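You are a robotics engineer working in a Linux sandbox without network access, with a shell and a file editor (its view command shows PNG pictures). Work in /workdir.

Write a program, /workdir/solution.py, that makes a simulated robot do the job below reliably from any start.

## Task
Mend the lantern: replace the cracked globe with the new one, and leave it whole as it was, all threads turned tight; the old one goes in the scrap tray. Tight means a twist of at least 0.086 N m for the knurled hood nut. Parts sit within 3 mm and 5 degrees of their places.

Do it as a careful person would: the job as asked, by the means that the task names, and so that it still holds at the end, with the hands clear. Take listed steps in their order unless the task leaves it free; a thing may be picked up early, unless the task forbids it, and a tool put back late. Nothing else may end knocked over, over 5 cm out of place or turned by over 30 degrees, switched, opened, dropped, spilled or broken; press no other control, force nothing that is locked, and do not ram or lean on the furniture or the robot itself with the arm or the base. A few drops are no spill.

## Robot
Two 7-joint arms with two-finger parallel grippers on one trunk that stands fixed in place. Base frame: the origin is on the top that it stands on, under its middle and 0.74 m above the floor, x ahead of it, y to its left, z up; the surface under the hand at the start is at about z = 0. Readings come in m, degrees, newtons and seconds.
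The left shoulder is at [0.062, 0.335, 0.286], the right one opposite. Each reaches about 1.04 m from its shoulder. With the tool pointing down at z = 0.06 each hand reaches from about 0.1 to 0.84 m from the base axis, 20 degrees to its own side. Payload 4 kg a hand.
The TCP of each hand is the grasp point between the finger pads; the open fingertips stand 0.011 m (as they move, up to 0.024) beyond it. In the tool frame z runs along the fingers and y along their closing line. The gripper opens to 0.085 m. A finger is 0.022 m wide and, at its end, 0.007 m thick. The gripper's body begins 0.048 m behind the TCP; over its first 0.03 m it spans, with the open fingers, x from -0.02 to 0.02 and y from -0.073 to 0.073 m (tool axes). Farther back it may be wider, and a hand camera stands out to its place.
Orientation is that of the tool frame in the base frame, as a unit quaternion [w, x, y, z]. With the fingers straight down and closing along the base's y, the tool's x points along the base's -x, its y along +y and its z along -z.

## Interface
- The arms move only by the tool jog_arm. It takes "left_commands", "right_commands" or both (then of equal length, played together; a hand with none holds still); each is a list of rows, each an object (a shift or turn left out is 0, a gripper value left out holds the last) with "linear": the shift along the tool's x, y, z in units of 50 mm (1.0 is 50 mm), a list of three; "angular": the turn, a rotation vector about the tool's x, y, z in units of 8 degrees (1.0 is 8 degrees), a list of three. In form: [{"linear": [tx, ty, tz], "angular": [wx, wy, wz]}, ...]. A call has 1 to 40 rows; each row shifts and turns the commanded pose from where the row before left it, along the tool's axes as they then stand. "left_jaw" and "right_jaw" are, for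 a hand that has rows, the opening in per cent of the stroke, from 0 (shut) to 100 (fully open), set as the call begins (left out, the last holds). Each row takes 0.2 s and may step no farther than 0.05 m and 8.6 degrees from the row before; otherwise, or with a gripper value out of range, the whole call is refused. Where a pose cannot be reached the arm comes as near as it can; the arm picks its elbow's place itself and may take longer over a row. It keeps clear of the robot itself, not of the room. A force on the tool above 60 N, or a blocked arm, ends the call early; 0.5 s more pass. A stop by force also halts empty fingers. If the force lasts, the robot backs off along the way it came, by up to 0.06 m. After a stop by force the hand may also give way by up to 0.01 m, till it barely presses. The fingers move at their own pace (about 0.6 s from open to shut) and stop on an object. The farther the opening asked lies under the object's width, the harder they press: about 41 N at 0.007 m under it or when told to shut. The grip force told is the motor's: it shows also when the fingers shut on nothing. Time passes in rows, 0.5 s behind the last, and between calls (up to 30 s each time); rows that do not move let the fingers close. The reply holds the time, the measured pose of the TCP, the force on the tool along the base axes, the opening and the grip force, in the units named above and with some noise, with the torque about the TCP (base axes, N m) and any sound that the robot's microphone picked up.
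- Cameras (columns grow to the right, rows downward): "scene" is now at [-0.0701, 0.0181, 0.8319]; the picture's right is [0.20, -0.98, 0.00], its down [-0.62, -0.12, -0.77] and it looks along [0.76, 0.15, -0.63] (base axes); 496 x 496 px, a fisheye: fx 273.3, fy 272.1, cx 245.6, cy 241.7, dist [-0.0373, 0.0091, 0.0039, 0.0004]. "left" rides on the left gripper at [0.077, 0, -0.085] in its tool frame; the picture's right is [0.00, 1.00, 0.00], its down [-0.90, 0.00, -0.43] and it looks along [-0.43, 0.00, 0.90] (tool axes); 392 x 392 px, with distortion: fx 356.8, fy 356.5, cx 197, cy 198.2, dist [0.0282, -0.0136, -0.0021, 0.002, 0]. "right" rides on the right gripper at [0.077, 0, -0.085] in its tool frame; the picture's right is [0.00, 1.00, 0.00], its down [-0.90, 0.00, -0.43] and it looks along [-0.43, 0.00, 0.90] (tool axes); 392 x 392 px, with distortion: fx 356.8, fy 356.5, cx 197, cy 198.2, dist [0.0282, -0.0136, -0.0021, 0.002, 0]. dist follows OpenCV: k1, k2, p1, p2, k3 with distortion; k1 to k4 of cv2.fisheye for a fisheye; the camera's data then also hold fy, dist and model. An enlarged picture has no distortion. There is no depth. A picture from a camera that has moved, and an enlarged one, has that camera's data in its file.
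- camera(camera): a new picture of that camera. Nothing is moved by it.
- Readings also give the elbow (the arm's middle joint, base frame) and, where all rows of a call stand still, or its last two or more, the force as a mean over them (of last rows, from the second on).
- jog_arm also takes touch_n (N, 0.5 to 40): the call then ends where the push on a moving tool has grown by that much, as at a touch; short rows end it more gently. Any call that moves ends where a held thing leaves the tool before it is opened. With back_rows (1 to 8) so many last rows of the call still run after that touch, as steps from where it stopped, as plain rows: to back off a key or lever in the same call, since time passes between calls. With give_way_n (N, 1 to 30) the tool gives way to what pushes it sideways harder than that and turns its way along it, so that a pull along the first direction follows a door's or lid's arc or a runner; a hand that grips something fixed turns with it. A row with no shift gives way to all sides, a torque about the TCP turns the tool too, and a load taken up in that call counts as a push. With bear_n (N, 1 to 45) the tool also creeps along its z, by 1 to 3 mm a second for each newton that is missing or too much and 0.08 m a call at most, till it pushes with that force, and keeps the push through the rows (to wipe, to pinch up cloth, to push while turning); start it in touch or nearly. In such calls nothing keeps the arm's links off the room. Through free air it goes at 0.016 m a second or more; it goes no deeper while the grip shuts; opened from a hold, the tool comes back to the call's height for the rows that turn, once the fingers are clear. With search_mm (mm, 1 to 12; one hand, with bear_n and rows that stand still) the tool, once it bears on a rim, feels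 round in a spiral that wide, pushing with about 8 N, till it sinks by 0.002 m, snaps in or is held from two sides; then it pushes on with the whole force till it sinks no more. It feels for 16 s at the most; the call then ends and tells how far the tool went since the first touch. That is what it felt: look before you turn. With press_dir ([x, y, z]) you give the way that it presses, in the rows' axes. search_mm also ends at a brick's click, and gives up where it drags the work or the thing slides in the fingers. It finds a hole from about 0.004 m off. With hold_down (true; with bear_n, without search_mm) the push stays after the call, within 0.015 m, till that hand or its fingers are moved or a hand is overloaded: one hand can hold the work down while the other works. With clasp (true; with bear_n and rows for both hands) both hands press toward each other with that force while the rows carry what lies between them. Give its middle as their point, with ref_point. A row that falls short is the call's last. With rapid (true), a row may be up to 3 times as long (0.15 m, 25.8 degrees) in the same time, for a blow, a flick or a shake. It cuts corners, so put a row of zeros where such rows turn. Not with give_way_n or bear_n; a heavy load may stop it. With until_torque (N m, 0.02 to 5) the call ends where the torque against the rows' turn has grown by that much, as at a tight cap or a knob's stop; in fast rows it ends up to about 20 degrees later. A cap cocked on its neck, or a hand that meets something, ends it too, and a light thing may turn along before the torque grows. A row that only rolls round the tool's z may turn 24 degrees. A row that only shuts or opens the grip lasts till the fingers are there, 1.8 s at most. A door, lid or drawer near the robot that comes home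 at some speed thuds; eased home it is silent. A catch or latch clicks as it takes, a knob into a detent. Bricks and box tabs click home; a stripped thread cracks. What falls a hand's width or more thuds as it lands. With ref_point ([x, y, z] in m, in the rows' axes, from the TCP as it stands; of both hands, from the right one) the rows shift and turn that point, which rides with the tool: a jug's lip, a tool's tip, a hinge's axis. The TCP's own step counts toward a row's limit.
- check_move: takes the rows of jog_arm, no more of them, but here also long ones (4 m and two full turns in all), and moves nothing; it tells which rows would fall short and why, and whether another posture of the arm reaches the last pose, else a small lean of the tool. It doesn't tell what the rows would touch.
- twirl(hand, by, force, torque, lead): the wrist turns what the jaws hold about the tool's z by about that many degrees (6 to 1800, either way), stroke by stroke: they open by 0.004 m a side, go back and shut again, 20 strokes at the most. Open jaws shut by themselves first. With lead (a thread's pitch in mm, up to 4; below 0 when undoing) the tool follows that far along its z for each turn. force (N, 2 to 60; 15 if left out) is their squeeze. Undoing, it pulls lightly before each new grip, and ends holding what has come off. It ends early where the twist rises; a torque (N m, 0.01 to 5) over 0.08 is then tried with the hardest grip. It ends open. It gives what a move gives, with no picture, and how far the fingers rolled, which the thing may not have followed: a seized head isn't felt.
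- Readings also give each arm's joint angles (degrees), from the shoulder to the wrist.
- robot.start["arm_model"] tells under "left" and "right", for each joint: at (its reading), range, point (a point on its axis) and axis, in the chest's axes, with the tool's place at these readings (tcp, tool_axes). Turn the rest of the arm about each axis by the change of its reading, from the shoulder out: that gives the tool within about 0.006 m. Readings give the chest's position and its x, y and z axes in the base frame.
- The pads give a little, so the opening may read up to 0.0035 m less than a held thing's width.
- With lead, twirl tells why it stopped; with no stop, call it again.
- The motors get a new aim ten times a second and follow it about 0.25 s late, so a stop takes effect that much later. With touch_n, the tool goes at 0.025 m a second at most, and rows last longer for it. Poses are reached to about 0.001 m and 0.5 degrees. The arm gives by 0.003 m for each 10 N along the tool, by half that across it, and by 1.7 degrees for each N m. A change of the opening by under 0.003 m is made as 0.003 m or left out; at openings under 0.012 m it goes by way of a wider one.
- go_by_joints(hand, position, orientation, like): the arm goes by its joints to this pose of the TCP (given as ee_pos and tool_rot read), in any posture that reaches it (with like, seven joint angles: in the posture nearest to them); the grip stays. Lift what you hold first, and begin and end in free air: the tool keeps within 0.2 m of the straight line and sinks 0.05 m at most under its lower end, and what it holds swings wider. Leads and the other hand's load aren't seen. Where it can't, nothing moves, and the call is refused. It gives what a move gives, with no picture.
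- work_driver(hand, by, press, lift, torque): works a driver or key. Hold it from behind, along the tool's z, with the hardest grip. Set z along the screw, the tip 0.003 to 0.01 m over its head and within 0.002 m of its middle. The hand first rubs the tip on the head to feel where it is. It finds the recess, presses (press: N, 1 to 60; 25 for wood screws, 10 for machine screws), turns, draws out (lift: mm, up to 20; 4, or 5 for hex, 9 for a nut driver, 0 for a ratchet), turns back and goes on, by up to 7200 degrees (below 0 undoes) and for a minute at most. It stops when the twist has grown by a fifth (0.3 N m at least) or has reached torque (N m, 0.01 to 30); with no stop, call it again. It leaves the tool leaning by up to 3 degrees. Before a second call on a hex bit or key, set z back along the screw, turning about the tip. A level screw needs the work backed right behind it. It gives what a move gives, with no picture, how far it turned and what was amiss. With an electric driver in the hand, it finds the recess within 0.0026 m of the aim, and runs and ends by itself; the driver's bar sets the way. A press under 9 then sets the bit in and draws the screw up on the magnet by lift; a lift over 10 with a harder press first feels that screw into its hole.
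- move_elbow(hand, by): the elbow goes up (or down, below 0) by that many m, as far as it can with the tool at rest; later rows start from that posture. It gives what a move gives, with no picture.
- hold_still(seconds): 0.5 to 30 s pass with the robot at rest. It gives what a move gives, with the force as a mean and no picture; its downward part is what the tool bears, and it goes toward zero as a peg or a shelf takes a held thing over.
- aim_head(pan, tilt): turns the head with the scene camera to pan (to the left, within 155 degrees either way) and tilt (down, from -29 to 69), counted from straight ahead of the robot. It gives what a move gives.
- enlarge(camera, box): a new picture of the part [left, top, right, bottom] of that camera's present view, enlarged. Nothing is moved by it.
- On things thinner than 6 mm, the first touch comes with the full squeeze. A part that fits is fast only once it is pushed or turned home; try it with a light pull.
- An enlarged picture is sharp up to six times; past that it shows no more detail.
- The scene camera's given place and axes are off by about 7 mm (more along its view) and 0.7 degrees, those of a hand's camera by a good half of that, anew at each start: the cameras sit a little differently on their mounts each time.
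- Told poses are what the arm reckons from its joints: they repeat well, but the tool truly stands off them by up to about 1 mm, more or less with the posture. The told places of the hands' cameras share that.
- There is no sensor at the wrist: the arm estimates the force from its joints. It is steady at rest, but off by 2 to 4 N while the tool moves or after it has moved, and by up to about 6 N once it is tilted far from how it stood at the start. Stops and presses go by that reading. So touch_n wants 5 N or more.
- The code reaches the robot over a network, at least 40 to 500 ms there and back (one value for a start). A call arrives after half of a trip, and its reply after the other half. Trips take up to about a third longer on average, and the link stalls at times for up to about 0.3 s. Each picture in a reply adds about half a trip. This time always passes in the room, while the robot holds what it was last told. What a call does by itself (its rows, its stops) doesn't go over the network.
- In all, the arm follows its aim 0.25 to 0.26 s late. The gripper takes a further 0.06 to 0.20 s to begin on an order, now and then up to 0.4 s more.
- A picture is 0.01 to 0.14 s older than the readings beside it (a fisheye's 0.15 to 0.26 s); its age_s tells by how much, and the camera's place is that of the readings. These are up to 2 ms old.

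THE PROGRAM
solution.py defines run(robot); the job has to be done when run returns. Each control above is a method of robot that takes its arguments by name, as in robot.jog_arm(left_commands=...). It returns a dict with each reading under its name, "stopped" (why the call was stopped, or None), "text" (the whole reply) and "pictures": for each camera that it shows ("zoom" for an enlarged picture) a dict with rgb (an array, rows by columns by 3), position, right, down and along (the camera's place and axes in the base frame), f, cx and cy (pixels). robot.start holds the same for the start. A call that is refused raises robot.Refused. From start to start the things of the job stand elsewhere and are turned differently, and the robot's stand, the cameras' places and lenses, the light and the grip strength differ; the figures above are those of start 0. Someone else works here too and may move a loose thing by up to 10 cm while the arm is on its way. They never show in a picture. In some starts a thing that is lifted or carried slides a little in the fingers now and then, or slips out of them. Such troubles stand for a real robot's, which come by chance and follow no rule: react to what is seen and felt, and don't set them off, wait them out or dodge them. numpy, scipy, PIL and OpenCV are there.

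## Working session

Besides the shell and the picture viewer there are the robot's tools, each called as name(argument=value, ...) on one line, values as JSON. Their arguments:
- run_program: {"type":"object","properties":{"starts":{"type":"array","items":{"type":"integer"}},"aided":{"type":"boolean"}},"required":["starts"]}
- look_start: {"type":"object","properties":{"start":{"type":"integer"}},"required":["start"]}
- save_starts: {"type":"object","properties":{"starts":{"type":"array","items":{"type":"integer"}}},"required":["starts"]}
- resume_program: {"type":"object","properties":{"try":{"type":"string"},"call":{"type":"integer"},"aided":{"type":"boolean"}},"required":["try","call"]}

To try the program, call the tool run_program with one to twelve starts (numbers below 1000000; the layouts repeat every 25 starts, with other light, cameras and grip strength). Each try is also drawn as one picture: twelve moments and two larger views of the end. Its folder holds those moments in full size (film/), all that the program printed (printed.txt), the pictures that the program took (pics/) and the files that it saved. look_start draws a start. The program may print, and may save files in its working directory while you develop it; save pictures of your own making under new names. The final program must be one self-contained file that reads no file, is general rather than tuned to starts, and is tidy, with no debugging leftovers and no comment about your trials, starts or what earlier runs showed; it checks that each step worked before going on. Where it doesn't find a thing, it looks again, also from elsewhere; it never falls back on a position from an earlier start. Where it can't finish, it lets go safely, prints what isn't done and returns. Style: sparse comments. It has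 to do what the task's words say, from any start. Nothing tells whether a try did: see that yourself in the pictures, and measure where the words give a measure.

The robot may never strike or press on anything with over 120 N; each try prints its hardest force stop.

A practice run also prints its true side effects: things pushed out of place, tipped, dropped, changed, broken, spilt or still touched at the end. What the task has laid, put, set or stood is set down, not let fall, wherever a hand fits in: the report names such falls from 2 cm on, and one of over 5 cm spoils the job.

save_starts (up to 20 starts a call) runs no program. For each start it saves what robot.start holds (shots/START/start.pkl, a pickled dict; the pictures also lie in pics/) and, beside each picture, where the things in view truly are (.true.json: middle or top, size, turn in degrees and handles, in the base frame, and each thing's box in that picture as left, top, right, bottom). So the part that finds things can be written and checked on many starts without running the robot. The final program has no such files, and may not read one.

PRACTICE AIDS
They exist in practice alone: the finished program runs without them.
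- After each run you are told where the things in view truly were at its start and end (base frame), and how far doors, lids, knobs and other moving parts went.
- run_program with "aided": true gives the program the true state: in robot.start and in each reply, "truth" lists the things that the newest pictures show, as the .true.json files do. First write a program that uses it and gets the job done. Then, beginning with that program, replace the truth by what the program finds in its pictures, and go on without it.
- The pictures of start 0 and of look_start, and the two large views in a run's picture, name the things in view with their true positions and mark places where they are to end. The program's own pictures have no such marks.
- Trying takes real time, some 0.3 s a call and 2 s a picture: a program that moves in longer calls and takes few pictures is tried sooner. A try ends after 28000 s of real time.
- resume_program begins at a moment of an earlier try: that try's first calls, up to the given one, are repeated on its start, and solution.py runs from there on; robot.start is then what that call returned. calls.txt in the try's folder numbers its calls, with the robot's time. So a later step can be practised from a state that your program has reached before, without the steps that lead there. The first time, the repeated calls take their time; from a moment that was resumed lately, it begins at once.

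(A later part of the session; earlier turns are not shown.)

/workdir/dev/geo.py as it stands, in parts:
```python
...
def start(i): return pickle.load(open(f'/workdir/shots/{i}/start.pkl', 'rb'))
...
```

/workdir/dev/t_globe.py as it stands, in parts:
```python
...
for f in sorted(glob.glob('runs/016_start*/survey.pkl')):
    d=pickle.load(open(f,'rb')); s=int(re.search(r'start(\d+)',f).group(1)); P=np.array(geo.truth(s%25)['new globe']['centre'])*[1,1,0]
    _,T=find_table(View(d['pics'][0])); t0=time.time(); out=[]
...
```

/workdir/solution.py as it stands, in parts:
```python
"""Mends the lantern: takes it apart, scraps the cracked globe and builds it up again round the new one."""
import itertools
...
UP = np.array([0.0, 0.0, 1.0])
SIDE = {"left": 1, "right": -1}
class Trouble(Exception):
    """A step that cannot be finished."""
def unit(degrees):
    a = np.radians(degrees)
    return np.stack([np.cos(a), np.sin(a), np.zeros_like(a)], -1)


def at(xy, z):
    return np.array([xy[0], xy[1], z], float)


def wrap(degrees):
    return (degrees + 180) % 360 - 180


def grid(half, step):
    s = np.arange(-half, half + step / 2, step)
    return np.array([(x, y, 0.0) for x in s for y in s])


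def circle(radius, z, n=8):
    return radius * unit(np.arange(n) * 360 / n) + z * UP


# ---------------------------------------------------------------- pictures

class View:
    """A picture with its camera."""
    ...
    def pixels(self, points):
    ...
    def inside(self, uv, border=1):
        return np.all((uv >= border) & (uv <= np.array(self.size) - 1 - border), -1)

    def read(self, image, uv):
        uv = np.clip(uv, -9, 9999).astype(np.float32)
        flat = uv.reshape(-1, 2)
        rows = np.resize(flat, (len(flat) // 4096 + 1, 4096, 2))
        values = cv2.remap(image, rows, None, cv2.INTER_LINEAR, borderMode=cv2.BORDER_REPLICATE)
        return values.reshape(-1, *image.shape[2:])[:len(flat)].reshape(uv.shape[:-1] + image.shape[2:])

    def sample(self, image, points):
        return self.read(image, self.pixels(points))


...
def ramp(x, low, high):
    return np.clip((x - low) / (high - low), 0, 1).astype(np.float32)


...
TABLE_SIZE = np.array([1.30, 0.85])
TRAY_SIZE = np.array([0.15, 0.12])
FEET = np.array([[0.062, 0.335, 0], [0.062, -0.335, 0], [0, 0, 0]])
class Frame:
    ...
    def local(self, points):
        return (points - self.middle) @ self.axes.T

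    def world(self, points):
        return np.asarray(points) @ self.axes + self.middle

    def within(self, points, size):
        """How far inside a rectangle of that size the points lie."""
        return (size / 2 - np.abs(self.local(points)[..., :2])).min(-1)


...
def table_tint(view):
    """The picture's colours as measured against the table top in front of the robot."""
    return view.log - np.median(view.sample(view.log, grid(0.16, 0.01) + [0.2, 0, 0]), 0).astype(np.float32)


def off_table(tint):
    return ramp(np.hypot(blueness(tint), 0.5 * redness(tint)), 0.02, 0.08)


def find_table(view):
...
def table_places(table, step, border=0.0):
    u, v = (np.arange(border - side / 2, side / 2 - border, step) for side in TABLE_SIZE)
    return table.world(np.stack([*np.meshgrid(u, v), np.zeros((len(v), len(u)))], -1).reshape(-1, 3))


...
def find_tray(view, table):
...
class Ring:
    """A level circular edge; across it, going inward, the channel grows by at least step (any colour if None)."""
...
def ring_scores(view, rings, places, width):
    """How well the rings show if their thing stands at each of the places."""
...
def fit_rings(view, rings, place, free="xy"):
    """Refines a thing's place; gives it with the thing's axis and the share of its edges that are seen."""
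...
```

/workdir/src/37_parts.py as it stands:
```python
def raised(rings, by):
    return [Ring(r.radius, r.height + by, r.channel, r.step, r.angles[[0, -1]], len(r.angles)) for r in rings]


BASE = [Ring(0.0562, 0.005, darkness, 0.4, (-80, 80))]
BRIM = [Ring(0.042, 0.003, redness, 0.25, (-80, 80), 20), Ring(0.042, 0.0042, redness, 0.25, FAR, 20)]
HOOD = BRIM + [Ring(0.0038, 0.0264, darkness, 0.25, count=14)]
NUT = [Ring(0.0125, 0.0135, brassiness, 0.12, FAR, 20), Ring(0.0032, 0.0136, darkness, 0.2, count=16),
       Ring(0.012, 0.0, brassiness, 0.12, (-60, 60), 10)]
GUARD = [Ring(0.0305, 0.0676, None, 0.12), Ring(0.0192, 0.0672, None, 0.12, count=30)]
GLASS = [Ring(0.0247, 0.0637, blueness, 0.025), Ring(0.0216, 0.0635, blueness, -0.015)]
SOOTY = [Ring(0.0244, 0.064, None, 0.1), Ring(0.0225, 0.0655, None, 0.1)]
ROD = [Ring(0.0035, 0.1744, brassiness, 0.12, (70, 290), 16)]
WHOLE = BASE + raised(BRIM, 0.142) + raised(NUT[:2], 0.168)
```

View /workdir/pics/m.png

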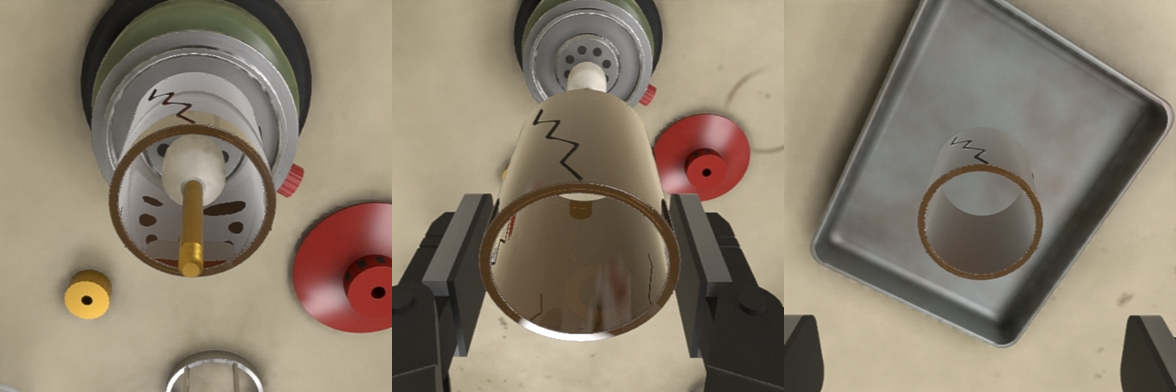

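```bash
cd /workdir; python3 - <<'EOF'
s=open('src/37_parts.py').read()
s=s.replace("SOOTY = [Ring(0.0244, 0.064, None, 0.1), Ring(0.0225, 0.0655, None, 0.1)]","SOOTY = [Ring(0.0247, 0.0637, blueness, -0.1), Ring(0.0216, 0.0635, blueness, 0.08)]")
s=s.replace("WHOLE = BASE + raised(BRIM, 0.142) + raised(NUT[:2], 0.168)\n",'''ROD_TOP, NUT_STARTS, PITCH = 0.177, 0.1745, 1.25


class Part:
    """A round part: its size, its height in the lantern, and how high and how wide the fingers take it."""

    def __init__(self, name, rings, radius, height, seat, grasp, width, shut, leans=(0,)):
        self.name, self.rings, self.radius, self.height, self.seat = name, rings, radius, height, seat
        self.upright_grasp, self.width, self.shut, self.leans = grasp, width, shut, leans
        self.opening = min(0.085, width + 0.035)
        self.site, self.place, self.turned = "lantern", None, 0.0

    def grasp(self, lean):
        return self.upright_grasp if abs(lean) < 12 else self.height - 0.018
''')
open('src/37_parts.py','w').write(s)
EOF
cat > src/40_room.py <<'EOF'
# ---------------------------------------------------------------- reach and clearance
# A pose is (x, y, z, turn, lean): the hand camera stands toward turn, and the fingers lean that way.

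SHOULDER = {hand: np.array([0.062, 0.335 * side, 0.286]) for hand, side in SIDE.items()}
UPPER_ARM, FOREARM, HAND = 0.4208, 0.3143, 0.3095
FINGER_BALLS = [(0, y, z, 0.012) for y in (-0.048, 0.048) for z in (0.004, -0.02)]
HAND_BALLS = np.array(FINGER_BALLS + [(0, y, -0.065, 0.024) for y in (-0.05, 0, 0.05)]
                      + [(0.072, y, -0.105, 0.032) for y in (-0.012, 0.012)]
                      + [(0, 0, z, 0.046) for z in (-0.12, -0.18, -0.245, -0.31)])
ROBOT_POSTS = [(0.062, y, 0.052, 0.33) for y in (-0.335, 0.335)] + [(0, 0, 0.052, 0.12), (0.05, 0, 0.04, 0.12), (-0.035, 0, 0.04, 1)]
BLOCKED = 100.0
MAX_ROLL = 125


def tool_axes(poses):
    out, lean = unit(poses[..., 3]), np.radians(poses[..., 4:5])
    x, z = out * np.cos(lean) + UP * np.sin(lean), out * np.sin(lean) - UP * np.cos(lean)
    return np.stack([x, np.cross(z, x), z], -1)


def shifted(poses, shift):
    poses = np.array(poses, float)
    poses[..., :3] += shift
    return poses


def drawn_back(poses, by):
    return shifted(poses, -by * tool_axes(poses)[..., 2])


def bearing(hand, points):
    d = points[..., :2] - SHOULDER[hand][:2]
    return np.degrees(np.arctan2(d[..., 1], d[..., 0]))


def make_poses(points, turn, lean):
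    return np.stack(np.broadcast_arrays(points[..., 0], points[..., 1], points[..., 2], turn, lean), -1).astype(float)


def to_polar(hand, pose):
    way = bearing(hand, pose)
    return np.array([np.linalg.norm(pose[:2] - SHOULDER[hand][:2]), way, pose[2], wrap(pose[3] - way), pose[4]])


def from_polar(hand, polar):
    radius, way, z, roll, lean = np.moveaxis(polar, -1, 0)
    return make_poses(SHOULDER[hand] * [1, 1, 0] + radius[..., None] * unit(way) + z[..., None] * UP, way + roll, lean)


def arm_shape(hand, poses):
    """Balls (middle, radius) that cover the arm with its elbow up, and how much reach is to spare."""
    axes, tcp = tool_axes(poses), poses[..., :3]
    wrist = tcp - HAND * axes[..., 2]
    span = wrist - SHOULDER[hand]
    length = np.linalg.norm(span, axis=-1, keepdims=True)
    along = span / length
    up = UP - along * along[..., 2:]
    up /= np.linalg.norm(up, axis=-1, keepdims=True) + 1e-9
    foot = (UPPER_ARM ** 2 - FOREARM ** 2 + length ** 2) / (2 * length)
    elbow = SHOULDER[hand] + foot * along + np.sqrt(np.maximum(UPPER_ARM ** 2 - foot ** 2, 0)) * up
    bend = np.degrees(np.arccos(((wrist - elbow) / FOREARM * axes[..., 2]).sum(-1).clip(-1, 1)))
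    way = bearing(hand, poses)
    spare = np.min([0.729 - length[..., 0], length[..., 0] - 0.252, 0.003 * (112 - bend),
                    (span * unit(way)).sum(-1) - 0.1, 0.003 * (MAX_ROLL + 15 - np.abs(wrap(poses[..., 3] - way)))], 0)
    links = [wrist + t * (elbow - wrist) for t in (0.25, 0.5, 0.75, 1)] + [(elbow + SHOULDER[hand]) / 2]
    middles = np.concatenate([tcp[..., None, :] + HAND_BALLS[:, :3] @ np.swapaxes(axes, -1, -2), np.stack(links, -2)], -2)
    return middles, np.r_[HAND_BALLS[:, 3], [0.05] * len(links)], spare


class Room:
    """What stands on and round the table."""

    def __init__(self, table, leaflet, tray, burner, parts):
        self.table, self.leaflet, self.tray, self.burner, self.parts = table, leaflet, tray, burner, parts
        self.to_wall = table.axes[1] * np.sign(table.axes[1] @ leaflet.axes[1])
        self.clutter = []

    def place_of(self, part):
        return at(self.burner.place, part.seat) if part.site == "lantern" else part.place

    def posts(self, skip):
        """Upright cylinders (x, y, radius, top) round everything but the things to skip."""
        posts = ROBOT_POSTS + self.clutter
        for part in [self.burner, *self.parts]:
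            if part.site not in ("hand", "lost") and part not in skip and part.site not in skip:
                x, y, z = self.place_of(part)
                posts = posts + [(x, y, part.radius, z + part.height)] + [(x, y, 0.01, ROD_TOP)] * (part is self.burner)
        return np.array(posts)

    def distance(self, points, skip=()):
        u, v, z = np.moveaxis(self.leaflet.local(points), -1, 0)
        section = np.max([0.5 * z - 0.866 * (v + 0.0965), 0.987 * (v - 0.0965) + 0.16 * z, z - 0.265], 0)
        nearest = np.minimum(np.hypot(np.maximum(np.abs(u) - 0.21, 0), np.maximum(section, 0)) - 0.01,
                             TABLE_SIZE[1] / 2 - (points - self.table.middle) @ self.to_wall)
        if "tray" not in skip:
            outside = np.maximum(-self.tray.within(points, TRAY_SIZE), 0)
            nearest = np.minimum(nearest, np.hypot(outside, np.maximum(z - 0.025, 0)))
        for x, y, radius, top in self.posts(skip):
            outside = np.maximum(np.hypot(points[..., 0] - x, points[..., 1] - y) - radius, 0)
            nearest = np.minimum(nearest, np.hypot(outside, np.maximum(z - top, 0)))
        return nearest

    def strain(self, hand, poses, load=None, skip=()):
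        """What each pose costs: nothing with room and reach to spare, BLOCKED where either runs out."""
        middles, radii, spare = arm_shape(hand, poses)
        clear = (self.distance(middles, skip) - radii).min(-1)
        clear = np.minimum(clear, (middles[..., 2] - radii)[..., len(FINGER_BALLS):].min(-1) + 0.005)
        if load is not None:
            outline = np.r_[circle(load.radius, 0), circle(load.radius, load.height), [0 * UP]]
            outline = (poses[..., :3] - load.grasp(poses[..., 4].flat[0]) * UP)[..., None, :] + outline
            clear = np.minimum(clear, self.distance(outline, skip).min(-1))
        return ramp(clear, 0.06, 0) ** 2 + 0.5 * ramp(spare, 0.04, 0) ** 2 + BLOCKED * ((clear < 0.002) | (spare < 0))

    def path(self, hand, start, goal, load):
        """The easiest way between two poses: up, across, perhaps by a third pose, and down."""
        a, b = to_polar(hand, start), to_polar(hand, goal)
        lifts = [np.array([0, 0, h, 0, 0]) for h in (0, 0.03, 0.07, 0.12, 0.18, 0.26)]
        between = [np.array([r, *((a + b) / 2)[1:2], z, *((a + b) / 2)[3:]])
                   for r in (0.3, 0.42, 0.54, 0.66) for z in (0.16, 0.26, 0.34, 0.42)]
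        ups, downs = [a + h for h in lifts], [b + h for h in lifts]

        def length(p, q):
            return np.linalg.norm((q - p) * [1, np.radians(p[0] + q[0]) / 2, 1, 0.002, 0.004])

        def costs(firsts, seconds):
            legs = np.array([[np.linspace(p, q, 24)[1:] for q in seconds] for p in firsts])
            poses = from_polar(hand, legs)
            lengths = np.array([[length(p, q) for q in seconds] for p in firsts])
            strain = self.strain(hand, poses, load) + ramp(poses[..., 2], 0.2, 0.1) ** 2
            return lengths * (1 + 6 * strain.mean(-1))

        rise, sink = costs([a], ups)[0], costs(downs, [b])[:, 0]
        straight = rise[:, None] + costs(ups, downs) + sink
        detour = rise[:, None, None] + costs(ups, between)[:, :, None] + costs(between, downs) + sink + 0.03
        if straight.min() <= detour.min():
            i, k = np.unravel_index(straight.argmin(), straight.shape)
            corners = [a, ups[i], downs[k], b]
        else:
            i, j, k = np.unravel_index(detour.argmin(), detour.shape)
            corners = [a, ups[i], between[j], downs[k], b]
        legs = [np.linspace(p, q, int(max(length(p, q) / 0.032, np.abs((q - p)[[1, 3, 4]]).sum() / 7.5)) + 2)[1:]
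                for p, q in zip(corners, corners[1:]) if length(p, q) > 0]
        poses = from_polar(hand, np.concatenate(legs or [[b]]))
        blocked = self.strain(hand, poses, load) >= BLOCKED
        if blocked[np.linalg.norm(poses[:, :3] - start[:3], axis=1) > 0.05].any():
            raise Trouble("no clear way")
        return poses

    def hidden(self, points, eye):
        """Whether a known thing or an arm stands between the points and the eye."""
        rays = points[:, None] + np.linspace(0, 0.5, 25)[:, None] * (eye - points)[:, None]
        arms = np.linalg.norm(rays[..., None, :2] - FEET[:2, :2], axis=-1).min(-1) < 0.085
        return ((self.distance(rays) < 0.022) | arms).any(1)

    def note_clutter(self, view):
        """Whatever else stands on the table is kept clear of too."""
        other = off_table(table_tint(view))
        places = table_places(self.table, 0.02, 0.02)
        places = places[np.min([view.sample(other, places + z * UP) for z in (0.01, 0.04, 0.07)], 0) > 0.7]
        self.clutter = [(x, y, 0.015, 0.1) for x, y, _ in places[~self.hidden(places + 0.04 * UP, view.eye)]]


EOF
cat > src/50_arms.py <<'EOF'
# ---------------------------------------------------------------- the arms and their cameras

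PARKED, READY = (10, -10, 30, 100), (25, 10, 70, 100)


def tool_frame(readings, hand):
    return np.array(readings[hand + "_ee_pos"]), Rotation.from_quat(np.roll(readings[hand + "_tool_rot"], -1)).as_matrix()


def box_round(view, points):
    uv = view.pixels(points)
    side = min(np.ptp(uv, axis=0).max(), view.size[0])
    corner = np.clip((uv.min(0) + uv.max(0) - side) / 2, 0, view.size[0] - side)
    return [int(x) for x in (*corner, *(corner + side))]


class Arms:
    """One arm works at a time; the other stands upright, out of its way and out of the pictures."""

    def __init__(self, robot):
        self.robot, self.now = robot, robot.start
        self.hand = None
        self.first_views = {hand: View(robot.start["pictures"][hand]) for hand in SIDE}
        self.mounts = {}

    def do(self, control, **arguments):
        try:
            reply = getattr(self.robot, control)(**arguments)
        except self.robot.Refused as refusal:
            raise Trouble(f"{control} was refused: {refusal}")
        if "left_ee_pos" in reply:
            self.now = reply
        return reply

    def reading(self, name):
        return self.now[f"{self.hand}_{name}"]

    def pose(self):
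        tcp, axes = tool_frame(self.now, self.hand)
        return np.r_[tcp, np.degrees([np.arctan2(axes[0, 1], -axes[1, 1]), np.arctan2(axes[2, 0], -axes[2, 2])])]

    def posture(self, hand, joints):
        inward, shoulder, elbow, wrist = joints
        slopes = np.radians(np.cumsum(joints[1:]))
        way, links = -SIDE[hand] * inward, np.array([UPPER_ARM, FOREARM, HAND])
        tcp = SHOULDER[hand] + links @ np.sin(slopes) * unit(way) + links @ np.cos(slopes) * UP
        turn = Rotation.from_matrix(tool_axes(np.r_[tcp, way, 180 - sum(joints[1:])])).as_quat()
        reply = self.do("go_by_joints", hand=hand, position=tcp.tolist(), orientation=np.roll(turn, 1).tolist(),
                        like=[inward, shoulder, 0, elbow, 0, wrist, 0])
        if reply["stopped"]:
            raise Trouble(reply["stopped"])

    def jog(self, rows, opening=None, **options):
        if opening is not None:
            options[self.hand + "_jaw"] = min(100.0, opening / 0.085 * 100)
        for i in range(0, len(rows), 40):
            stopped = self.do("jog_arm", **{self.hand + "_commands": rows[i:i + 40]}, **options)["stopped"]
            if stopped:
                return stopped

    def follow(self, poses, **options):
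        """Moves through the poses; tells why it stopped, if it did."""
        tcp, axes = tool_frame(self.now, self.hand)
        rows = []
        for pose, turned in zip(poses, tool_axes(poses)):
            rows.append({"linear": ((pose[:3] - tcp) @ axes / 0.05).tolist(),
                         "angular": (Rotation.from_matrix(axes.T @ turned).as_rotvec(degrees=True) / 8).tolist()})
            tcp, axes = pose[:3], turned
        stopped = self.jog(rows, **options)
        if not stopped and "touch_n" not in options and np.linalg.norm(self.pose()[:3] - tcp) > 0.015:
            return "the arm fell short"
        return stopped

    def steps(self, start, goal, step):
        goal = np.r_[goal[:3], start[3] + wrap(goal[3] - start[3]), goal[4]]
        count = max(np.linalg.norm((goal - start)[:3]) / step, np.abs(goal - start)[3:].sum() / 7.5)
        return np.linspace(start, goal, int(count) + 2)[1:]

    def move(self, goal, step=0.02, **options):
        stopped = self.follow(self.steps(self.pose(), goal, step), **options)
        if stopped:
            raise Trouble(stopped)

    def settle(self, goal, within=0.0004):
        for _ in range(3):
            if np.linalg.norm((self.pose() - goal)[:3]) > within or abs(wrap(self.pose()[3] - goal[3])) > 2:
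                self.move(goal)

    def roll_to(self, turn):
        way = bearing(self.hand, self.pose())
        by = wrap(self.pose()[3] - way) - wrap(turn - way)
        count = int(abs(by) / 20) + 1
        stopped = self.jog([{"angular": [0.0, 0.0, by / count / 8]}] * count)
        if stopped:
            raise Trouble(stopped)

    def feel(self, goal, step, beyond=0.0):
        """Straight on to the goal, ready to stop at a touch; tells how far before the goal something is in the way."""
        way = (goal - self.pose())[:3]
        way /= np.linalg.norm(way)
        slow, end, touched = shifted(goal, -0.005 * way), shifted(goal, beyond * way), np.inf
        for _ in range(6):
            pose = self.pose()
            if (slow - pose)[:3] @ way > 0 and beyond:
                poses = np.r_[self.steps(pose, slow, step), self.steps(slow, end, 0.00125)]
            else:
                poses = self.steps(pose, end, 0.00125 if beyond else step)
            stopped = self.follow(poses, touch_n=6)
            short = (goal - self.pose())[:3] @ way
            if not stopped or short < 0.0015 or abs(short - touched) < 0.0012:
                break
            touched = short
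            self.move(shifted(self.pose(), -0.003 * way))
        return short

    def grip(self, opening):
        self.jog([{}] * 3, opening)

    def holds(self, part):
        return self.reading("grip_force") > 5 and -0.004 < self.reading("finger_gap") - part.width < 0.005

    def look(self, points=None):
        """A picture from the working hand, enlarged round the points."""
        if points is None:
            pic = self.do("camera", camera=self.hand)["pictures"][self.hand]
        else:
            (tcp, axes), (first_tcp, first_axes) = (tool_frame(r, self.hand) for r in (self.now, self.robot.start))
            box = box_round(self.first_views[self.hand], (points - tcp) @ axes @ first_axes.T + first_tcp)
            pic = self.do("enlarge", camera=self.hand, box=box)["pictures"]["zoom"]
        return View(pic, self.mounts.get(self.hand, np.zeros(6)))


EOF
cat > src/60_job.py <<'EOF'
# ---------------------------------------------------------------- the job

HOVER = 0.07
SURE = 0.5
LEANS = (0, 20, 35, 50, 65, -15, -30)


def outline(rings, place, spread):
    return np.concatenate([place + (r.radius + spread + 0.007) * unit(np.arange(0, 360, 30)) + r.height * UP for r in rings])


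class Job(Arms):
    def __init__(self, robot):
        super().__init__(robot)
        self.burner = Part("lantern", BASE, 0.057, 0.085, 0, 0, 0, 0)
        self.nut = Part("nut", NUT, 0.0135, 0.0135, 0.168, 0.028, 0.025, 0.015)
        self.hood = Part("hood", HOOD, 0.0435, 0.027, 0.142, 0.04, 0.033, 0.02)
        self.guard = Part("guard", GUARD, 0.031, 0.068, 0.076, 0.068, 0.0605, 0.052, LEANS)
        self.old = Part("cracked globe", SOOTY, 0.0255, 0.065, 0.076, 0.06, 0.0505, 0.045, LEANS)
        self.new = Part("new globe", GLASS, 0.0255, 0.065, 0.076, 0.06, 0.0505, 0.045, LEANS)
        self.parts = [self.nut, self.hood, self.guard, self.old, self.new]
        self.room = self.overview = self.fitter = self.load = None
        self.grip_lean = self.grip_turn = 0
        self.head_error = np.zeros(3)
        self.tight = False

    # ---- finding things

    def look_down(self):
        self.overview = View(self.do("camera", camera="scene")["pictures"]["scene"])
        self.overview.eye = self.overview.eye + self.head_error
        return self.overview

    def zoom_down(self, points):
        view = View(self.do("enlarge", camera="scene", box=box_round(self.overview, points))["pictures"]["zoom"])
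        view.eye = view.eye + self.head_error
        return view

    def survey(self):
        for hand in SIDE:
            self.posture(hand, PARKED)
        for pan, tilt in ((0, 62), (0, 52), (25, 62), (-25, 62)):
            self.do("aim_head", pan=pan, tilt=tilt)
            view = self.look_down()
            _, table = find_table(view)
            scores, (leaflet, lantern, tray) = zip(*(find(view, table) for find in (find_leaflet, find_lantern, find_tray)))
            if min(scores) > 0.42:
                break
        else:
            raise Trouble("the lantern, its leaflet and the tray were not all seen")
        self.burner.site, self.burner.place = "table", lantern.middle
        self.new.site, self.new.place = "lost", lantern.middle
        self.room = Room(table, leaflet, tray, self.burner, self.parts)
        self.search_from_head(self.new)
        self.room.note_clutter(view)

    def find_tray_again(self):
        score, tray = find_tray(self.look_down(), self.room.table)
        if score > 0.5:
            self.room.tray = tray

    def candidates(self, part, view, places, count):
        """The likeliest of those places on the table where the part could stand."""
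        skip = (part, "tray", "lantern") if part is self.burner else (part, "tray")
        places = places[view.inside(view.pixels(places + part.rings[0].height * UP), 4)]
        places = places[self.room.table.within(places, TABLE_SIZE) > 0.015]
        places = places[self.room.distance(places + 0.005 * UP, skip) > part.radius - 0.025]
        if not len(places):
            return []
        scores, best = ring_scores(view, part.rings, places, 0.0016), []
        for _ in range(count):
            best.append((scores.max(), places[scores.argmax()]))
            scores[np.linalg.norm(places - best[-1][1], axis=1) < 0.02] = -1
        return best

    def search_from_head(self, part):
        likely = []
        for u, v in itertools.product((-0.42, 0, 0.42), (-0.2, 0.2)):
            view = self.zoom_down(self.room.table.world(grid(0.24, 0.24) + [u, v, 0.03]))
            likely += self.candidates(part, view, self.room.table.world(grid(0.225, 0.003) + [u, v, 0]), 2)
        for _, place in sorted(likely, key=lambda pair: -pair[0])[:4]:
            if self.confirm(part, self.zoom_down(outline(part.rings, place, 0.015)), place):
                return True
        return False

    def confirm(self, part, view, place):
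        found, _, share = find_rings(view, part.rings, place + grid(0.009, 0.0015))
        if share > SURE:
            part.site, part.place = "table", found
        return share > SURE

    def search_from_hand(self, part, spot):
        lenses = []
        for hand in [self.hand] if self.load else SIDE:
            for lean in [self.grip_lean] if self.load else (0, 25, 50):
                poses = drawn_back(make_poses(at(spot, 0.03), bearing(hand, spot) + np.arange(-90, 91, 45), lean), 0.24)
                strain = self.room.strain(hand, poses, self.load) + lean / 100 + (hand != self.hand)
                lenses.append((strain.min(), hand, poses[strain.argmin()]))
        strain, hand, pose = min(lenses, key=lambda lens: lens[0])
        if strain >= BLOCKED:
            return False
        self.use(hand)
        self.travel(pose)
        likely = self.candidates(part, self.look(), at(spot, 0) + grid(0.22, 0.0025), 2)
        return any(self.confirm(part, self.look(outline(part.rings, place, 0.012)), place) for _, place in likely)

    def search(self, part):
        """Looks where it was last, then from the head, then over the whole table from the hands."""
        last = at(part.place, 0)
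        if self.search_from_hand(part, last):
            return
        if not self.load:
            self.use(None)
            if self.search_from_head(part):
                return
        spots = table_places(self.room.table, 0.2, 0.12)
        for spot in sorted(spots, key=lambda spot: np.linalg.norm(spot - last)):
            if self.search_from_hand(part, spot):
                return
        raise Trouble(f"the {part.name} is nowhere to be seen")

    def see(self, rings, place, spread, free="xy"):
        """Where the hand's camera sees a thing near that place, or None."""
        view = self.look(outline(rings, place, spread))
        found, _, share = find_rings(view, rings, place + grid(spread, 0.0015), free=free)
        return found if share > SURE else None

    def locate(self, part, spread):
        place = self.room.place_of(part)
        found = self.see(part.rings, place, spread)
        if found is None:
            part.site, part.place = "lost", place
            raise Trouble(f"the {part.name} is not where it was")
        part.place = found
        if np.linalg.norm(found - place) > 0.03:
            raise Trouble(f"the {part.name} stands elsewhere")

    def see_held(self):
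        """Where the held part's underside is, and by how much it leans toward the camera."""
        part, pose = self.load, self.pose()
        place, axes = pose[:3] - part.grasp(self.grip_lean) * UP, tool_axes(pose)
        shifts = np.array(list(itertools.product(np.arange(-9, 10, 1.5), (-3, -1.5, 0, 1.5, 3), np.arange(-8, 15, 2)))) / 1000
        view = self.look(outline(part.rings, place, 0.006))
        found, _, share = find_rings(view, part.rings, place + shifts @ axes.T, free="xyz")
        leaning, axis, share_leaning = fit_rings(view, part.rings, found, "pose")
        slope = np.degrees(np.arcsin(axis @ unit(pose[3])))
        if abs(slope) > 3 and share_leaning > max(SURE, share + 0.05):
            return leaning, slope
        return (found if share > 0.35 else place), 0.0

    def calibrate_camera(self):
        """Learns how the camera sits on the hand from three sides of the lantern."""
        rings = BASE + (raised(BRIM, self.hood.seat) if self.hood.site == "lantern" else ROD)
        rings = rings + (raised(NUT[:2], self.nut.seat) if self.nut.site == "lantern" else [])
        low, high = self.stroke(self.hand, 0.245)
        for _ in range(2):
            views, rough = [], self.burner.place
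            for turn in (high, (low + high) / 2, low):
                self.travel(make_poses(at(self.burner.place, 0.245), turn, 0))
                if not views:
                    self.locate(self.burner, 0.04)
                    self.move(make_poses(at(self.burner.place, 0.245), turn, 0))
                views.append(self.look(outline(rings, self.burner.place, 0.004)))
            place, error, spread = calibrate(views, rings, self.burner.place)
            if spread < 0.0006:
                if not self.mounts and np.linalg.norm(place - rough) < 0.03:
                    self.correct_head(place - rough)
                self.burner.place, self.mounts[self.hand] = place, error
                return
        raise Trouble("the views of the lantern do not agree")

    def correct_head(self, error):
        self.head_error = error
        for frame in (self.room.table, self.room.leaflet, self.room.tray):
            frame.middle = frame.middle + error
        self.new.place = self.new.place + error

    # ---- planning

    def stroke(self, hand, z=0.2):
        """The widest range of turns that the hand is free to take over the lantern."""
        turns = bearing(hand, self.burner.place) + np.arange(-MAX_ROLL, MAX_ROLL + 1, 5)
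        strain = self.room.strain(hand, make_poses(at(self.burner.place, z), turns, 0), skip=(self.burner, "lantern"))
        free = strain < min(strain.min() + 0.5, BLOCKED)
        runs = [[turn for turn, _ in run] for ok, run in itertools.groupby(zip(turns, free), lambda pair: pair[1]) if ok]
        widest = max(runs, key=len, default=turns[:1])
        return widest[0], widest[-1]

    def above(self, part, site, poses):
        """From where a grip is begun, and where the part is carried off from."""
        if site == "lantern":
            high = shifted(poses, 0)
            high[..., 2] = max(0.235, ROD_TOP + 0.012 + part.grasp(0))
            return high, high
        return drawn_back(poses, HOVER), shifted(poses, (0.05 if poses[..., 4].flat[0] else HOVER) * UP)

    def grips(self, part, site, places, hand, lean, liked=None):
        """For each place, the cost of the best way to hold the part there, and that pose."""
        way = bearing(hand, places)[:, None]
        if lean:
            turns = way + (np.array([0]) if lean > 0 else np.arange(-60, 61, 20))
        else:
            turns = way + wrap((way if liked is None else liked) + np.arange(0, 360, 20) - way)
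        poses = make_poses(places[:, None] + part.grasp(lean) * UP, turns, lean)
        skip = {"lantern": (self.burner, "lantern"), "tray": ("tray",)}.get(site, ()) + (part,)
        cost = sum(self.room.strain(hand, p, skip=skip) for p in (poses, *self.above(part, site, poses))) / 3
        cost = cost + abs(lean) / 80 + 0.1 * (np.abs(turns - way) / 90) ** 3
        if liked is not None:
            cost = cost + 0.25 * ramp(np.abs(wrap(turns - liked)), 0, 20)
        if site == "lantern" and (lean or hand != self.fitter):
            cost = cost + BLOCKED
        return cost.min(1), poses[np.arange(len(places)), cost.argmin(1)]

    def goals(self, part, site):
        """The places that would do at a site, and what speaks against each."""
        if site == "lantern":
            return at(self.burner.place, part.seat)[None], np.zeros(1)
        if site == "tray":
            offsets = grid(0.028, 0.007) * [1, 0.5, 0]
            return self.room.tray.world(offsets + 0.004 * UP), 12 * np.linalg.norm(offsets, axis=1)
        places = table_places(self.room.table, 0.03, 0.1)
        clear = self.room.distance(places + 0.01 * UP, (part,)) - part.radius
        cost = ramp(clear, 0.1, 0.04) ** 2 + 1.5 * np.linalg.norm(places - self.burner.place, axis=1)
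        keep = (clear > 0.04) & (places[:, 0] > 0.05)
        return places[keep], cost[keep]

    def route(self, part, goal):
        """The hand, the lean and the next stop; a stop on the table is made where one grip does not do."""
        ways = list(itertools.product(SIDE, part.leans))
        if self.load is part:
            taking = {way: BLOCKED * (way != (self.hand, self.grip_lean)) for way in ways}
        else:
            place = self.room.place_of(part)[None]
            taking = {way: self.grips(part, part.site, place, *way)[0][0] + 0.4 * (way[0] != self.hand) for way in ways}
        firsts = [way for way in ways if taking[way] < BLOCKED / 3]
        places, against = self.goals(part, goal)
        giving = {way: self.grips(part, goal, places, *way)[0] + against
                  for way in ([(self.fitter, 0)] if goal != "tray" else ways)}
        routes = [(taking[way] + giving[way].min(), *way, goal, places[giving[way].argmin()])
                  for way in firsts if way in giving]
        if min((route[0] for route in routes), default=BLOCKED) > 1.6:
            spots, against = self.goals(part, "table")
            seconds = [way for way in giving if giving[way].min() < BLOCKED / 3]
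            resting = {way: self.grips(part, "table", spots, *way)[0] for way in {*firsts, *seconds}}
            for first, second in itertools.product(firsts, seconds):
                cost = resting[first] + resting[second] + against
                total = taking[first] + cost.min() + giving[second].min() + 0.8 + 0.4 * (first[0] != second[0])
                routes.append((total, *first, "table", spots[cost.argmin()]))
        cost, *route = min(routes, key=lambda route: route[0], default=[BLOCKED])
        if cost >= BLOCKED / 3:
            raise Trouble(f"no hand can bring the {part.name} to the {goal}")
        return route

    def choose_fitter(self):
        """The hand that works on the lantern."""
        costs = {}
        for self.fitter in SIDE:
            low, high = self.stroke(self.fitter)
            on_lantern = sum(self.grips(part, "lantern", self.goals(part, "lantern")[0], self.fitter, 0)[0][0]
                             for part in (self.nut, self.guard, self.old))
            errands = [self.grips(self.old, "tray", self.goals(self.old, "tray")[0], self.fitter, 0)[0].min(),
                       self.grips(self.new, "table", self.new.place[None], self.fitter, 0)[0][0]]
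            costs[self.fitter] = on_lantern + np.minimum(errands, 1).sum() + (250 - high + low) / 100
        self.fitter = min(costs, key=costs.get)
        if costs[self.fitter] >= BLOCKED / 3:
            raise Trouble("the lantern is out of reach")

    # ---- moving things

    def travel(self, goal, **options):
        stopped = self.follow(self.room.path(self.hand, self.pose(), goal, self.load), **options)
        if stopped:
            raise Trouble(stopped)

    def use(self, hand):
        if hand == self.hand:
            return
        if self.hand:
            way = -SIDE[self.hand] * READY[0]
            self.travel(make_poses(at(SHOULDER[self.hand] + 0.385 * unit(way), 0.42), way, 0))
            self.posture(self.hand, PARKED)
        self.hand = hand
        if hand:
            self.posture(hand, READY)

    def come_to(self, part, pose):
        """Brings the open fingers round the part and makes sure that it is still there."""
        site, lean = part.site, pose[4]
        self.travel(self.above(part, site, pose)[0], opening=part.opening)
        if site == "lantern":
            self.locate(self.burner, 0.015)
            place = self.see(part.rings, self.room.place_of(part), 0.004, "xyz" if part is self.nut else "xy")
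            place = self.room.place_of(part) if place is None else place
        else:
            self.locate(part, 0.035)
            place = part.place
        pose = np.r_[place + part.grasp(lean) * UP, pose[3:]]
        self.settle(self.above(part, site, pose)[0], 0.001)
        if self.feel(pose, 0.005) > 0.003:
            raise Trouble(f"the fingers met something over the {part.name}")
        found = self.see(part.rings, place, 0.005)
        if found is None and site != "lantern":
            raise Trouble(f"the {part.name} is not between the fingers")
        pose = shifted(pose, 0 if found is None else found - place)
        self.settle(pose, 0.0006)
        return pose

    def pick(self, part, hand, lean):
        self.use(hand)
        site = part.site
        if site == "lantern" and hand not in self.mounts:
            self.calibrate_camera()
        pose = self.grips(part, site, self.room.place_of(part)[None], hand, lean, self.pose()[3] if part.turned == 0 else None)[1][0]
        if part is self.nut and site == "lantern":
            self.unscrew()
        else:
            self.come_to(part, pose)
            self.grip(part.shut)
            if not self.holds(part):
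                self.grip(part.opening)
                raise Trouble(f"the fingers missed the {part.name}")
        pose = self.pose()
        self.load, self.grip_lean, self.grip_turn, part.site = part, lean, pose[3], "hand"
        self.move(self.above(part, site, np.r_[pose[:4], lean])[1], 0.012)
        self.check_load()

    def check_load(self):
        if not self.holds(self.load):
            raise Trouble(f"the {self.load.name} has slipped out")

    def line_up(self, place):
        """The pose that would bring the held part upright to that place."""
        for _ in range(3):
            self.check_load()
            found, slope = self.see_held()
            pose = self.pose()
            if not slope:
                break
            self.move(pose + [0, 0, 0, 0, slope])
        return shifted(pose, place - found)

    def put(self, part, site, place):
        liked = self.grip_turn - part.turned
        pose = self.grips(part, site, place[None], self.hand, self.grip_lean, liked)[1][0]
        if part is self.nut and site == "lantern":
            pose[3] = self.stroke(self.hand)[1]
        self.travel(self.above(part, site, pose)[1])
        if site == "lantern":
            place = self.seat(part)
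        else:
            pose = self.line_up(place)
            self.move(np.r_[pose[:2], self.pose()[2], pose[3:]])
            if self.feel(pose, 0.004, 0.005) > 0.005:
                self.room.clutter.append((*place[:2], 0.03, 0.03))
                raise Trouble(f"something is in the way of the {part.name}")
        self.check_load()
        pose = self.pose()
        part.site, part.place, part.turned = site, place, wrap(part.turned + pose[3] - self.grip_turn)
        self.load = None
        if part is self.nut and site == "lantern":
            return
        self.grip(min(part.opening, part.width + 0.02))
        self.move(self.above(part, site, pose)[0], 0.015)
        if site != "lantern":
            self.locate(part, 0.008)
        elif not self.sits_right(part):
            part.site = "astray"
            raise Trouble(f"the {part.name} does not sit right")

    def seat(self, part):
        """Lowers the held part over the rod to its seat."""
        high = self.pose()[2]
        for nudge in [0 * UP, 0 * UP, *circle(0.0012, 0, 4), *circle(0.0024, 0, 6)]:
            self.locate(self.burner, 0.015)
            place = at(self.burner.place, part.seat)
            if part is self.nut:
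                tip = self.see(ROD, self.burner.place, 0.004)
                place = at(place if tip is None else tip, NUT_STARTS)
            pose = self.line_up(place + nudge)
            self.settle(np.r_[pose[:2], min(high, pose[2] - place[2] + ROD_TOP + 0.006), pose[3:]])
            if self.feel(pose, 0.003, 0.004) < (0.0017 if part is self.nut else 0.0025):
                return place
            self.move(np.r_[self.pose()[:2], high, pose[3:]], 0.012)
        raise Trouble(f"the {part.name} does not go onto its seat")

    def sits_right(self, part):
        self.locate(self.burner, 0.015)
        place = self.room.place_of(part)
        found = self.see(part.rings, place, 0.005, "xyz")
        return found is not None and np.linalg.norm((found - place) * [1, 1, 0.7]) < 0.003

    def back_off(self):
        """Clears the hand from whatever it was at, and takes stock of its load."""
        if not self.hand:
            return
        pose = self.pose()
        if self.load and not self.holds(self.load):
            self.load.site, self.load.place = "lost", at(pose, 0)
            self.load = None
        over_lantern = np.linalg.norm((pose[:3] - self.burner.place)[:2]) < 0.07 and abs(pose[4]) < 12
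        rise = 0.26 - pose[2] if over_lantern else min(0.14 - pose[2], HOVER)
        if rise > 0.005:
            self.move(shifted(pose, rise * UP) if self.load else drawn_back(pose, rise), 0.012)

    def bring(self, part, goal):
        for _ in range(12):
            if part.site == goal:
                return
            try:
                for thing in (self.burner, part):
                    if thing.site == "lost":
                        self.search(thing)
                if part.site == "astray":
                    part.site = "lantern"
                    self.pick(part, self.fitter, 0)
                if part.site == goal:
                    return
                if goal == "tray":
                    self.find_tray_again()
                hand, lean, site, place = self.route(part, goal)
                if self.load is not part:
                    self.pick(part, hand, lean)
                self.put(part, site, place)
            except Trouble as trouble:
                print("trying again:", trouble)
                self.back_off()
        if part.site != goal:
            raise Trouble(f"the {part.name} could not be brought to the {goal}")

    # ---- the nut

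    def regrip_nut(self, turn):
        """Turns the open fingers back and centres them on the nut; gives the height of its underside."""
        pose = self.pose()
        self.roll_to(turn)
        found = self.see(NUT, pose[:3] - self.nut.grasp(0) * UP, 0.004, "xyz")
        if found is None:
            raise Trouble("the nut is not between the fingers")
        self.settle(make_poses(at(found, np.clip(found[2], self.nut.seat, NUT_STARTS) + self.nut.grasp(0)), turn, 0))
        return found[2]

    def unscrew(self):
        low, high = self.stroke(self.hand)
        self.come_to(self.nut, make_poses(self.room.place_of(self.nut) + self.nut.grasp(0) * UP, low, 0))
        for _ in range(int(4000 / (high - low)) + 1):
            self.do("twirl", hand=self.hand, by=low - high + 10, force=20, lead=-PITCH)
            if self.holds(self.nut):
                return
            self.regrip_nut(low)
        raise Trouble("the nut does not come off")

    def run_down(self):
        """Twirls the nut down till its twist rises."""
        low, high = self.stroke(self.hand)
        for _ in range(int(4000 / (high - low - 45)) + 1):
            if self.do("twirl", hand=self.hand, by=high - low - 45, force=20, lead=PITCH)["stopped"]:
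                return
            self.regrip_nut(high)
        raise Trouble("the nut does not go down")

    def tighten(self):
        """The last of the turn, bearing down so that the lantern does not turn along."""
        self.grip(self.nut.shut)
        rows = [{}] * 3 + [{"angular": [0.0, 0.0, 0.25]}] * 22
        self.tight = bool(self.jog(rows, bear_n=10, until_torque=0.2))
        self.grip(self.nut.opening)
        self.move(self.above(self.nut, "lantern", self.pose())[0], 0.012)

    def mend(self):
        self.survey()
        self.choose_fitter()
        for part in (self.nut, self.hood, self.guard):
            self.bring(part, "table")
        self.bring(self.old, "tray")
        for part in (self.new, self.guard, self.hood, self.nut):
            self.bring(part, "lantern")
        self.run_down()
        self.tighten()
        self.use(None)


def run(robot):
    job = Job(robot)
    try:
        job.mend()
    except Trouble as trouble:
        print("not done:", trouble)
EOF
cat > dev/hook.py <<'EOF'


# ================= development logging (not part of the solution)
import pickle, traceback, time as _time
LOG = open('log.txt', 'w'); SHOTS = []; TRUTH = {}
KEY = {'lantern burner': 'B', 'new globe': 'N', 'globe guard': 'G', 'lantern hood': 'H', 'knurled hood nut': 'K', 'cracked globe': 'O', 'scrap tray': 'T', 'lantern leaflet': 'F'}
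def _f(x, n=4):
    if isinstance(x, Part): return x.name
    if isinstance(x, np.ndarray) and x.size < 8: return str(np.round(x, n).tolist())
    if isinstance(x, (float, np.floating)): return str(round(float(x), n))
    if isinstance(x, (list, tuple)):
        if len(x) and isinstance(x[0], Ring): return next((k for k in ('BASE', 'HOOD', 'NUT', 'GUARD', 'GLASS', 'SOOTY', 'ROD') if globals()[k] is x), 'rings')
        return '(' + ', '.join(_f(y, n) for y in x[:8]) + ')'
    if isinstance(x, (str, int, bool, type(None), np.bool_, np.integer)): return str(x)
    return type(x).__name__
def log(*a): print(*a, file=LOG, flush=True)
def _watch(cls, name, before=False):
    fn = getattr(cls, name)
    def wrapped(self, *a, **k):
        if before: log('>>', name, _f(a))
        out = fn(self, *a, **k)
        if not before: log('  =', name, _f(a), '->', _f(out))
        return out
    setattr(cls, name, wrapped)
for n in ('bring', 'pick', 'put', 'search', 'back_off', 'unscrew', 'run_down', 'tighten', 'use'):
    if hasattr(Job, n): _watch(Job, n, True)
for n in ('see', 'see_held', 'route', 'feel', 'stroke', 'confirm', 'sits_right', 'search_from_head', 'regrip_nut'):
    if hasattr(Job, n): _watch(Job, n)
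_find = find_rings
def find_rings(view, rings, places, *a, **k):
    out = _find(view, rings, places, *a, **k)
    log('   fit', _f(rings), _f(out[0]), 'share %.2f' % out[2])
    if SHOTS and SHOTS[-1]['pic'] is view.pic: SHOTS[-1].setdefault('fits', []).append((_f(rings), out[0], out[2], places.mean(0)))
    return out
_cal = calibrate
def calibrate(*a):
    out = _cal(*a); log('   CAL', _f(out)); return out
_do = Arms.do
def do(self, control, **k):
    reply = _do(self, control, **k); h = self.hand or 'left'; r = self.now
    if control not in ('camera', 'enlarge'):
        rows = k.get(h + '_commands')
        extra = {a: b for a, b in k.items() if not a.endswith('_commands') and a not in ('position', 'orientation', 'like')}
        tail = [l[:150] for l in reply['text'].split('\n') if any(w in l for w in ('sound', 'heard', 'reach', 'short', 'stroke', 'stopped', 'rolled'))]
        pose = self.pose() if self.hand else np.zeros(5)
        elbow = np.linalg.norm(arm_shape(h, pose)[0][-2] - r[h + '_elbow']) if self.hand else 0
        log('%.1f' % r['time'], control[:5], len(rows or []), _f(list(extra.items()), 2) if extra else '', _f(pose[:3]), _f(pose[3:], 1), 'F', r[h + '_ft_force'], 'Tz', r[h + '_ft_torque'][2],
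            'g', r[h + '_finger_gap'], r[h + '_grip_force'], 'j', [round(j) for j in r[h + '_joint angles']], 'el %.2f' % elbow, tail or '')
    else:
        pic = next(iter(reply['pictures'].values()))
        SHOTS.append(dict(pic=pic, cam=k['camera'], time=r['time'], truth=reply.get('truth'), mount=self.mounts.get(self.hand), pose=self.pose() if self.hand else None,
                          load=self.load and self.load.name, sites={p.name: p.site for p in self.parts}))
        log('  pic', len(SHOTS) - 1, k['camera'])
    ch = []
    for t in reply.get('truth') or []:
        if 'centre' in t and 'size' in t and t['name'] in KEY:
            v = (tuple(t['centre']), t.get('yaw'), t.get('tilt'))
            if TRUTH.get(t['name']) != v and control in ('camera', 'enlarge'): TRUTH[t['name']] = v; ch.append(f"{KEY[t['name']]}{list(v[0])} y{v[1]} t{v[2]}")
    if ch: log('   TRUE', '; '.join(ch))
    return reply
Arms.do = do
_print = print
def print(*a, **k):
    _print(*a, **k)
    if 'file' not in k: _print('!!', *a, file=LOG, flush=True)
_run = run
def run(robot):
    try: _run(robot)
    except Exception:
        log(traceback.format_exc()); print(traceback.format_exc()[-500:])
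    finally:
        pickle.dump(SHOTS, open('shots.pkl', 'wb'))
EOF
cat > dev/build.sh <<'EOF'
#!/bin/bash
cd /workdir; cat src/*.py > solution.py; [ "$1" = clean ] || cat dev/hook.py "$@" >> solution.py; python3 -c "import ast;ast.parse(open('solution.py').read())" && wc -l solution.py
EOF
chmod +x dev/build.sh; dev/build.sh; python3 -m pyflakes solution.py 2>/dev/null | head
```

```text
1240 solution.py
```

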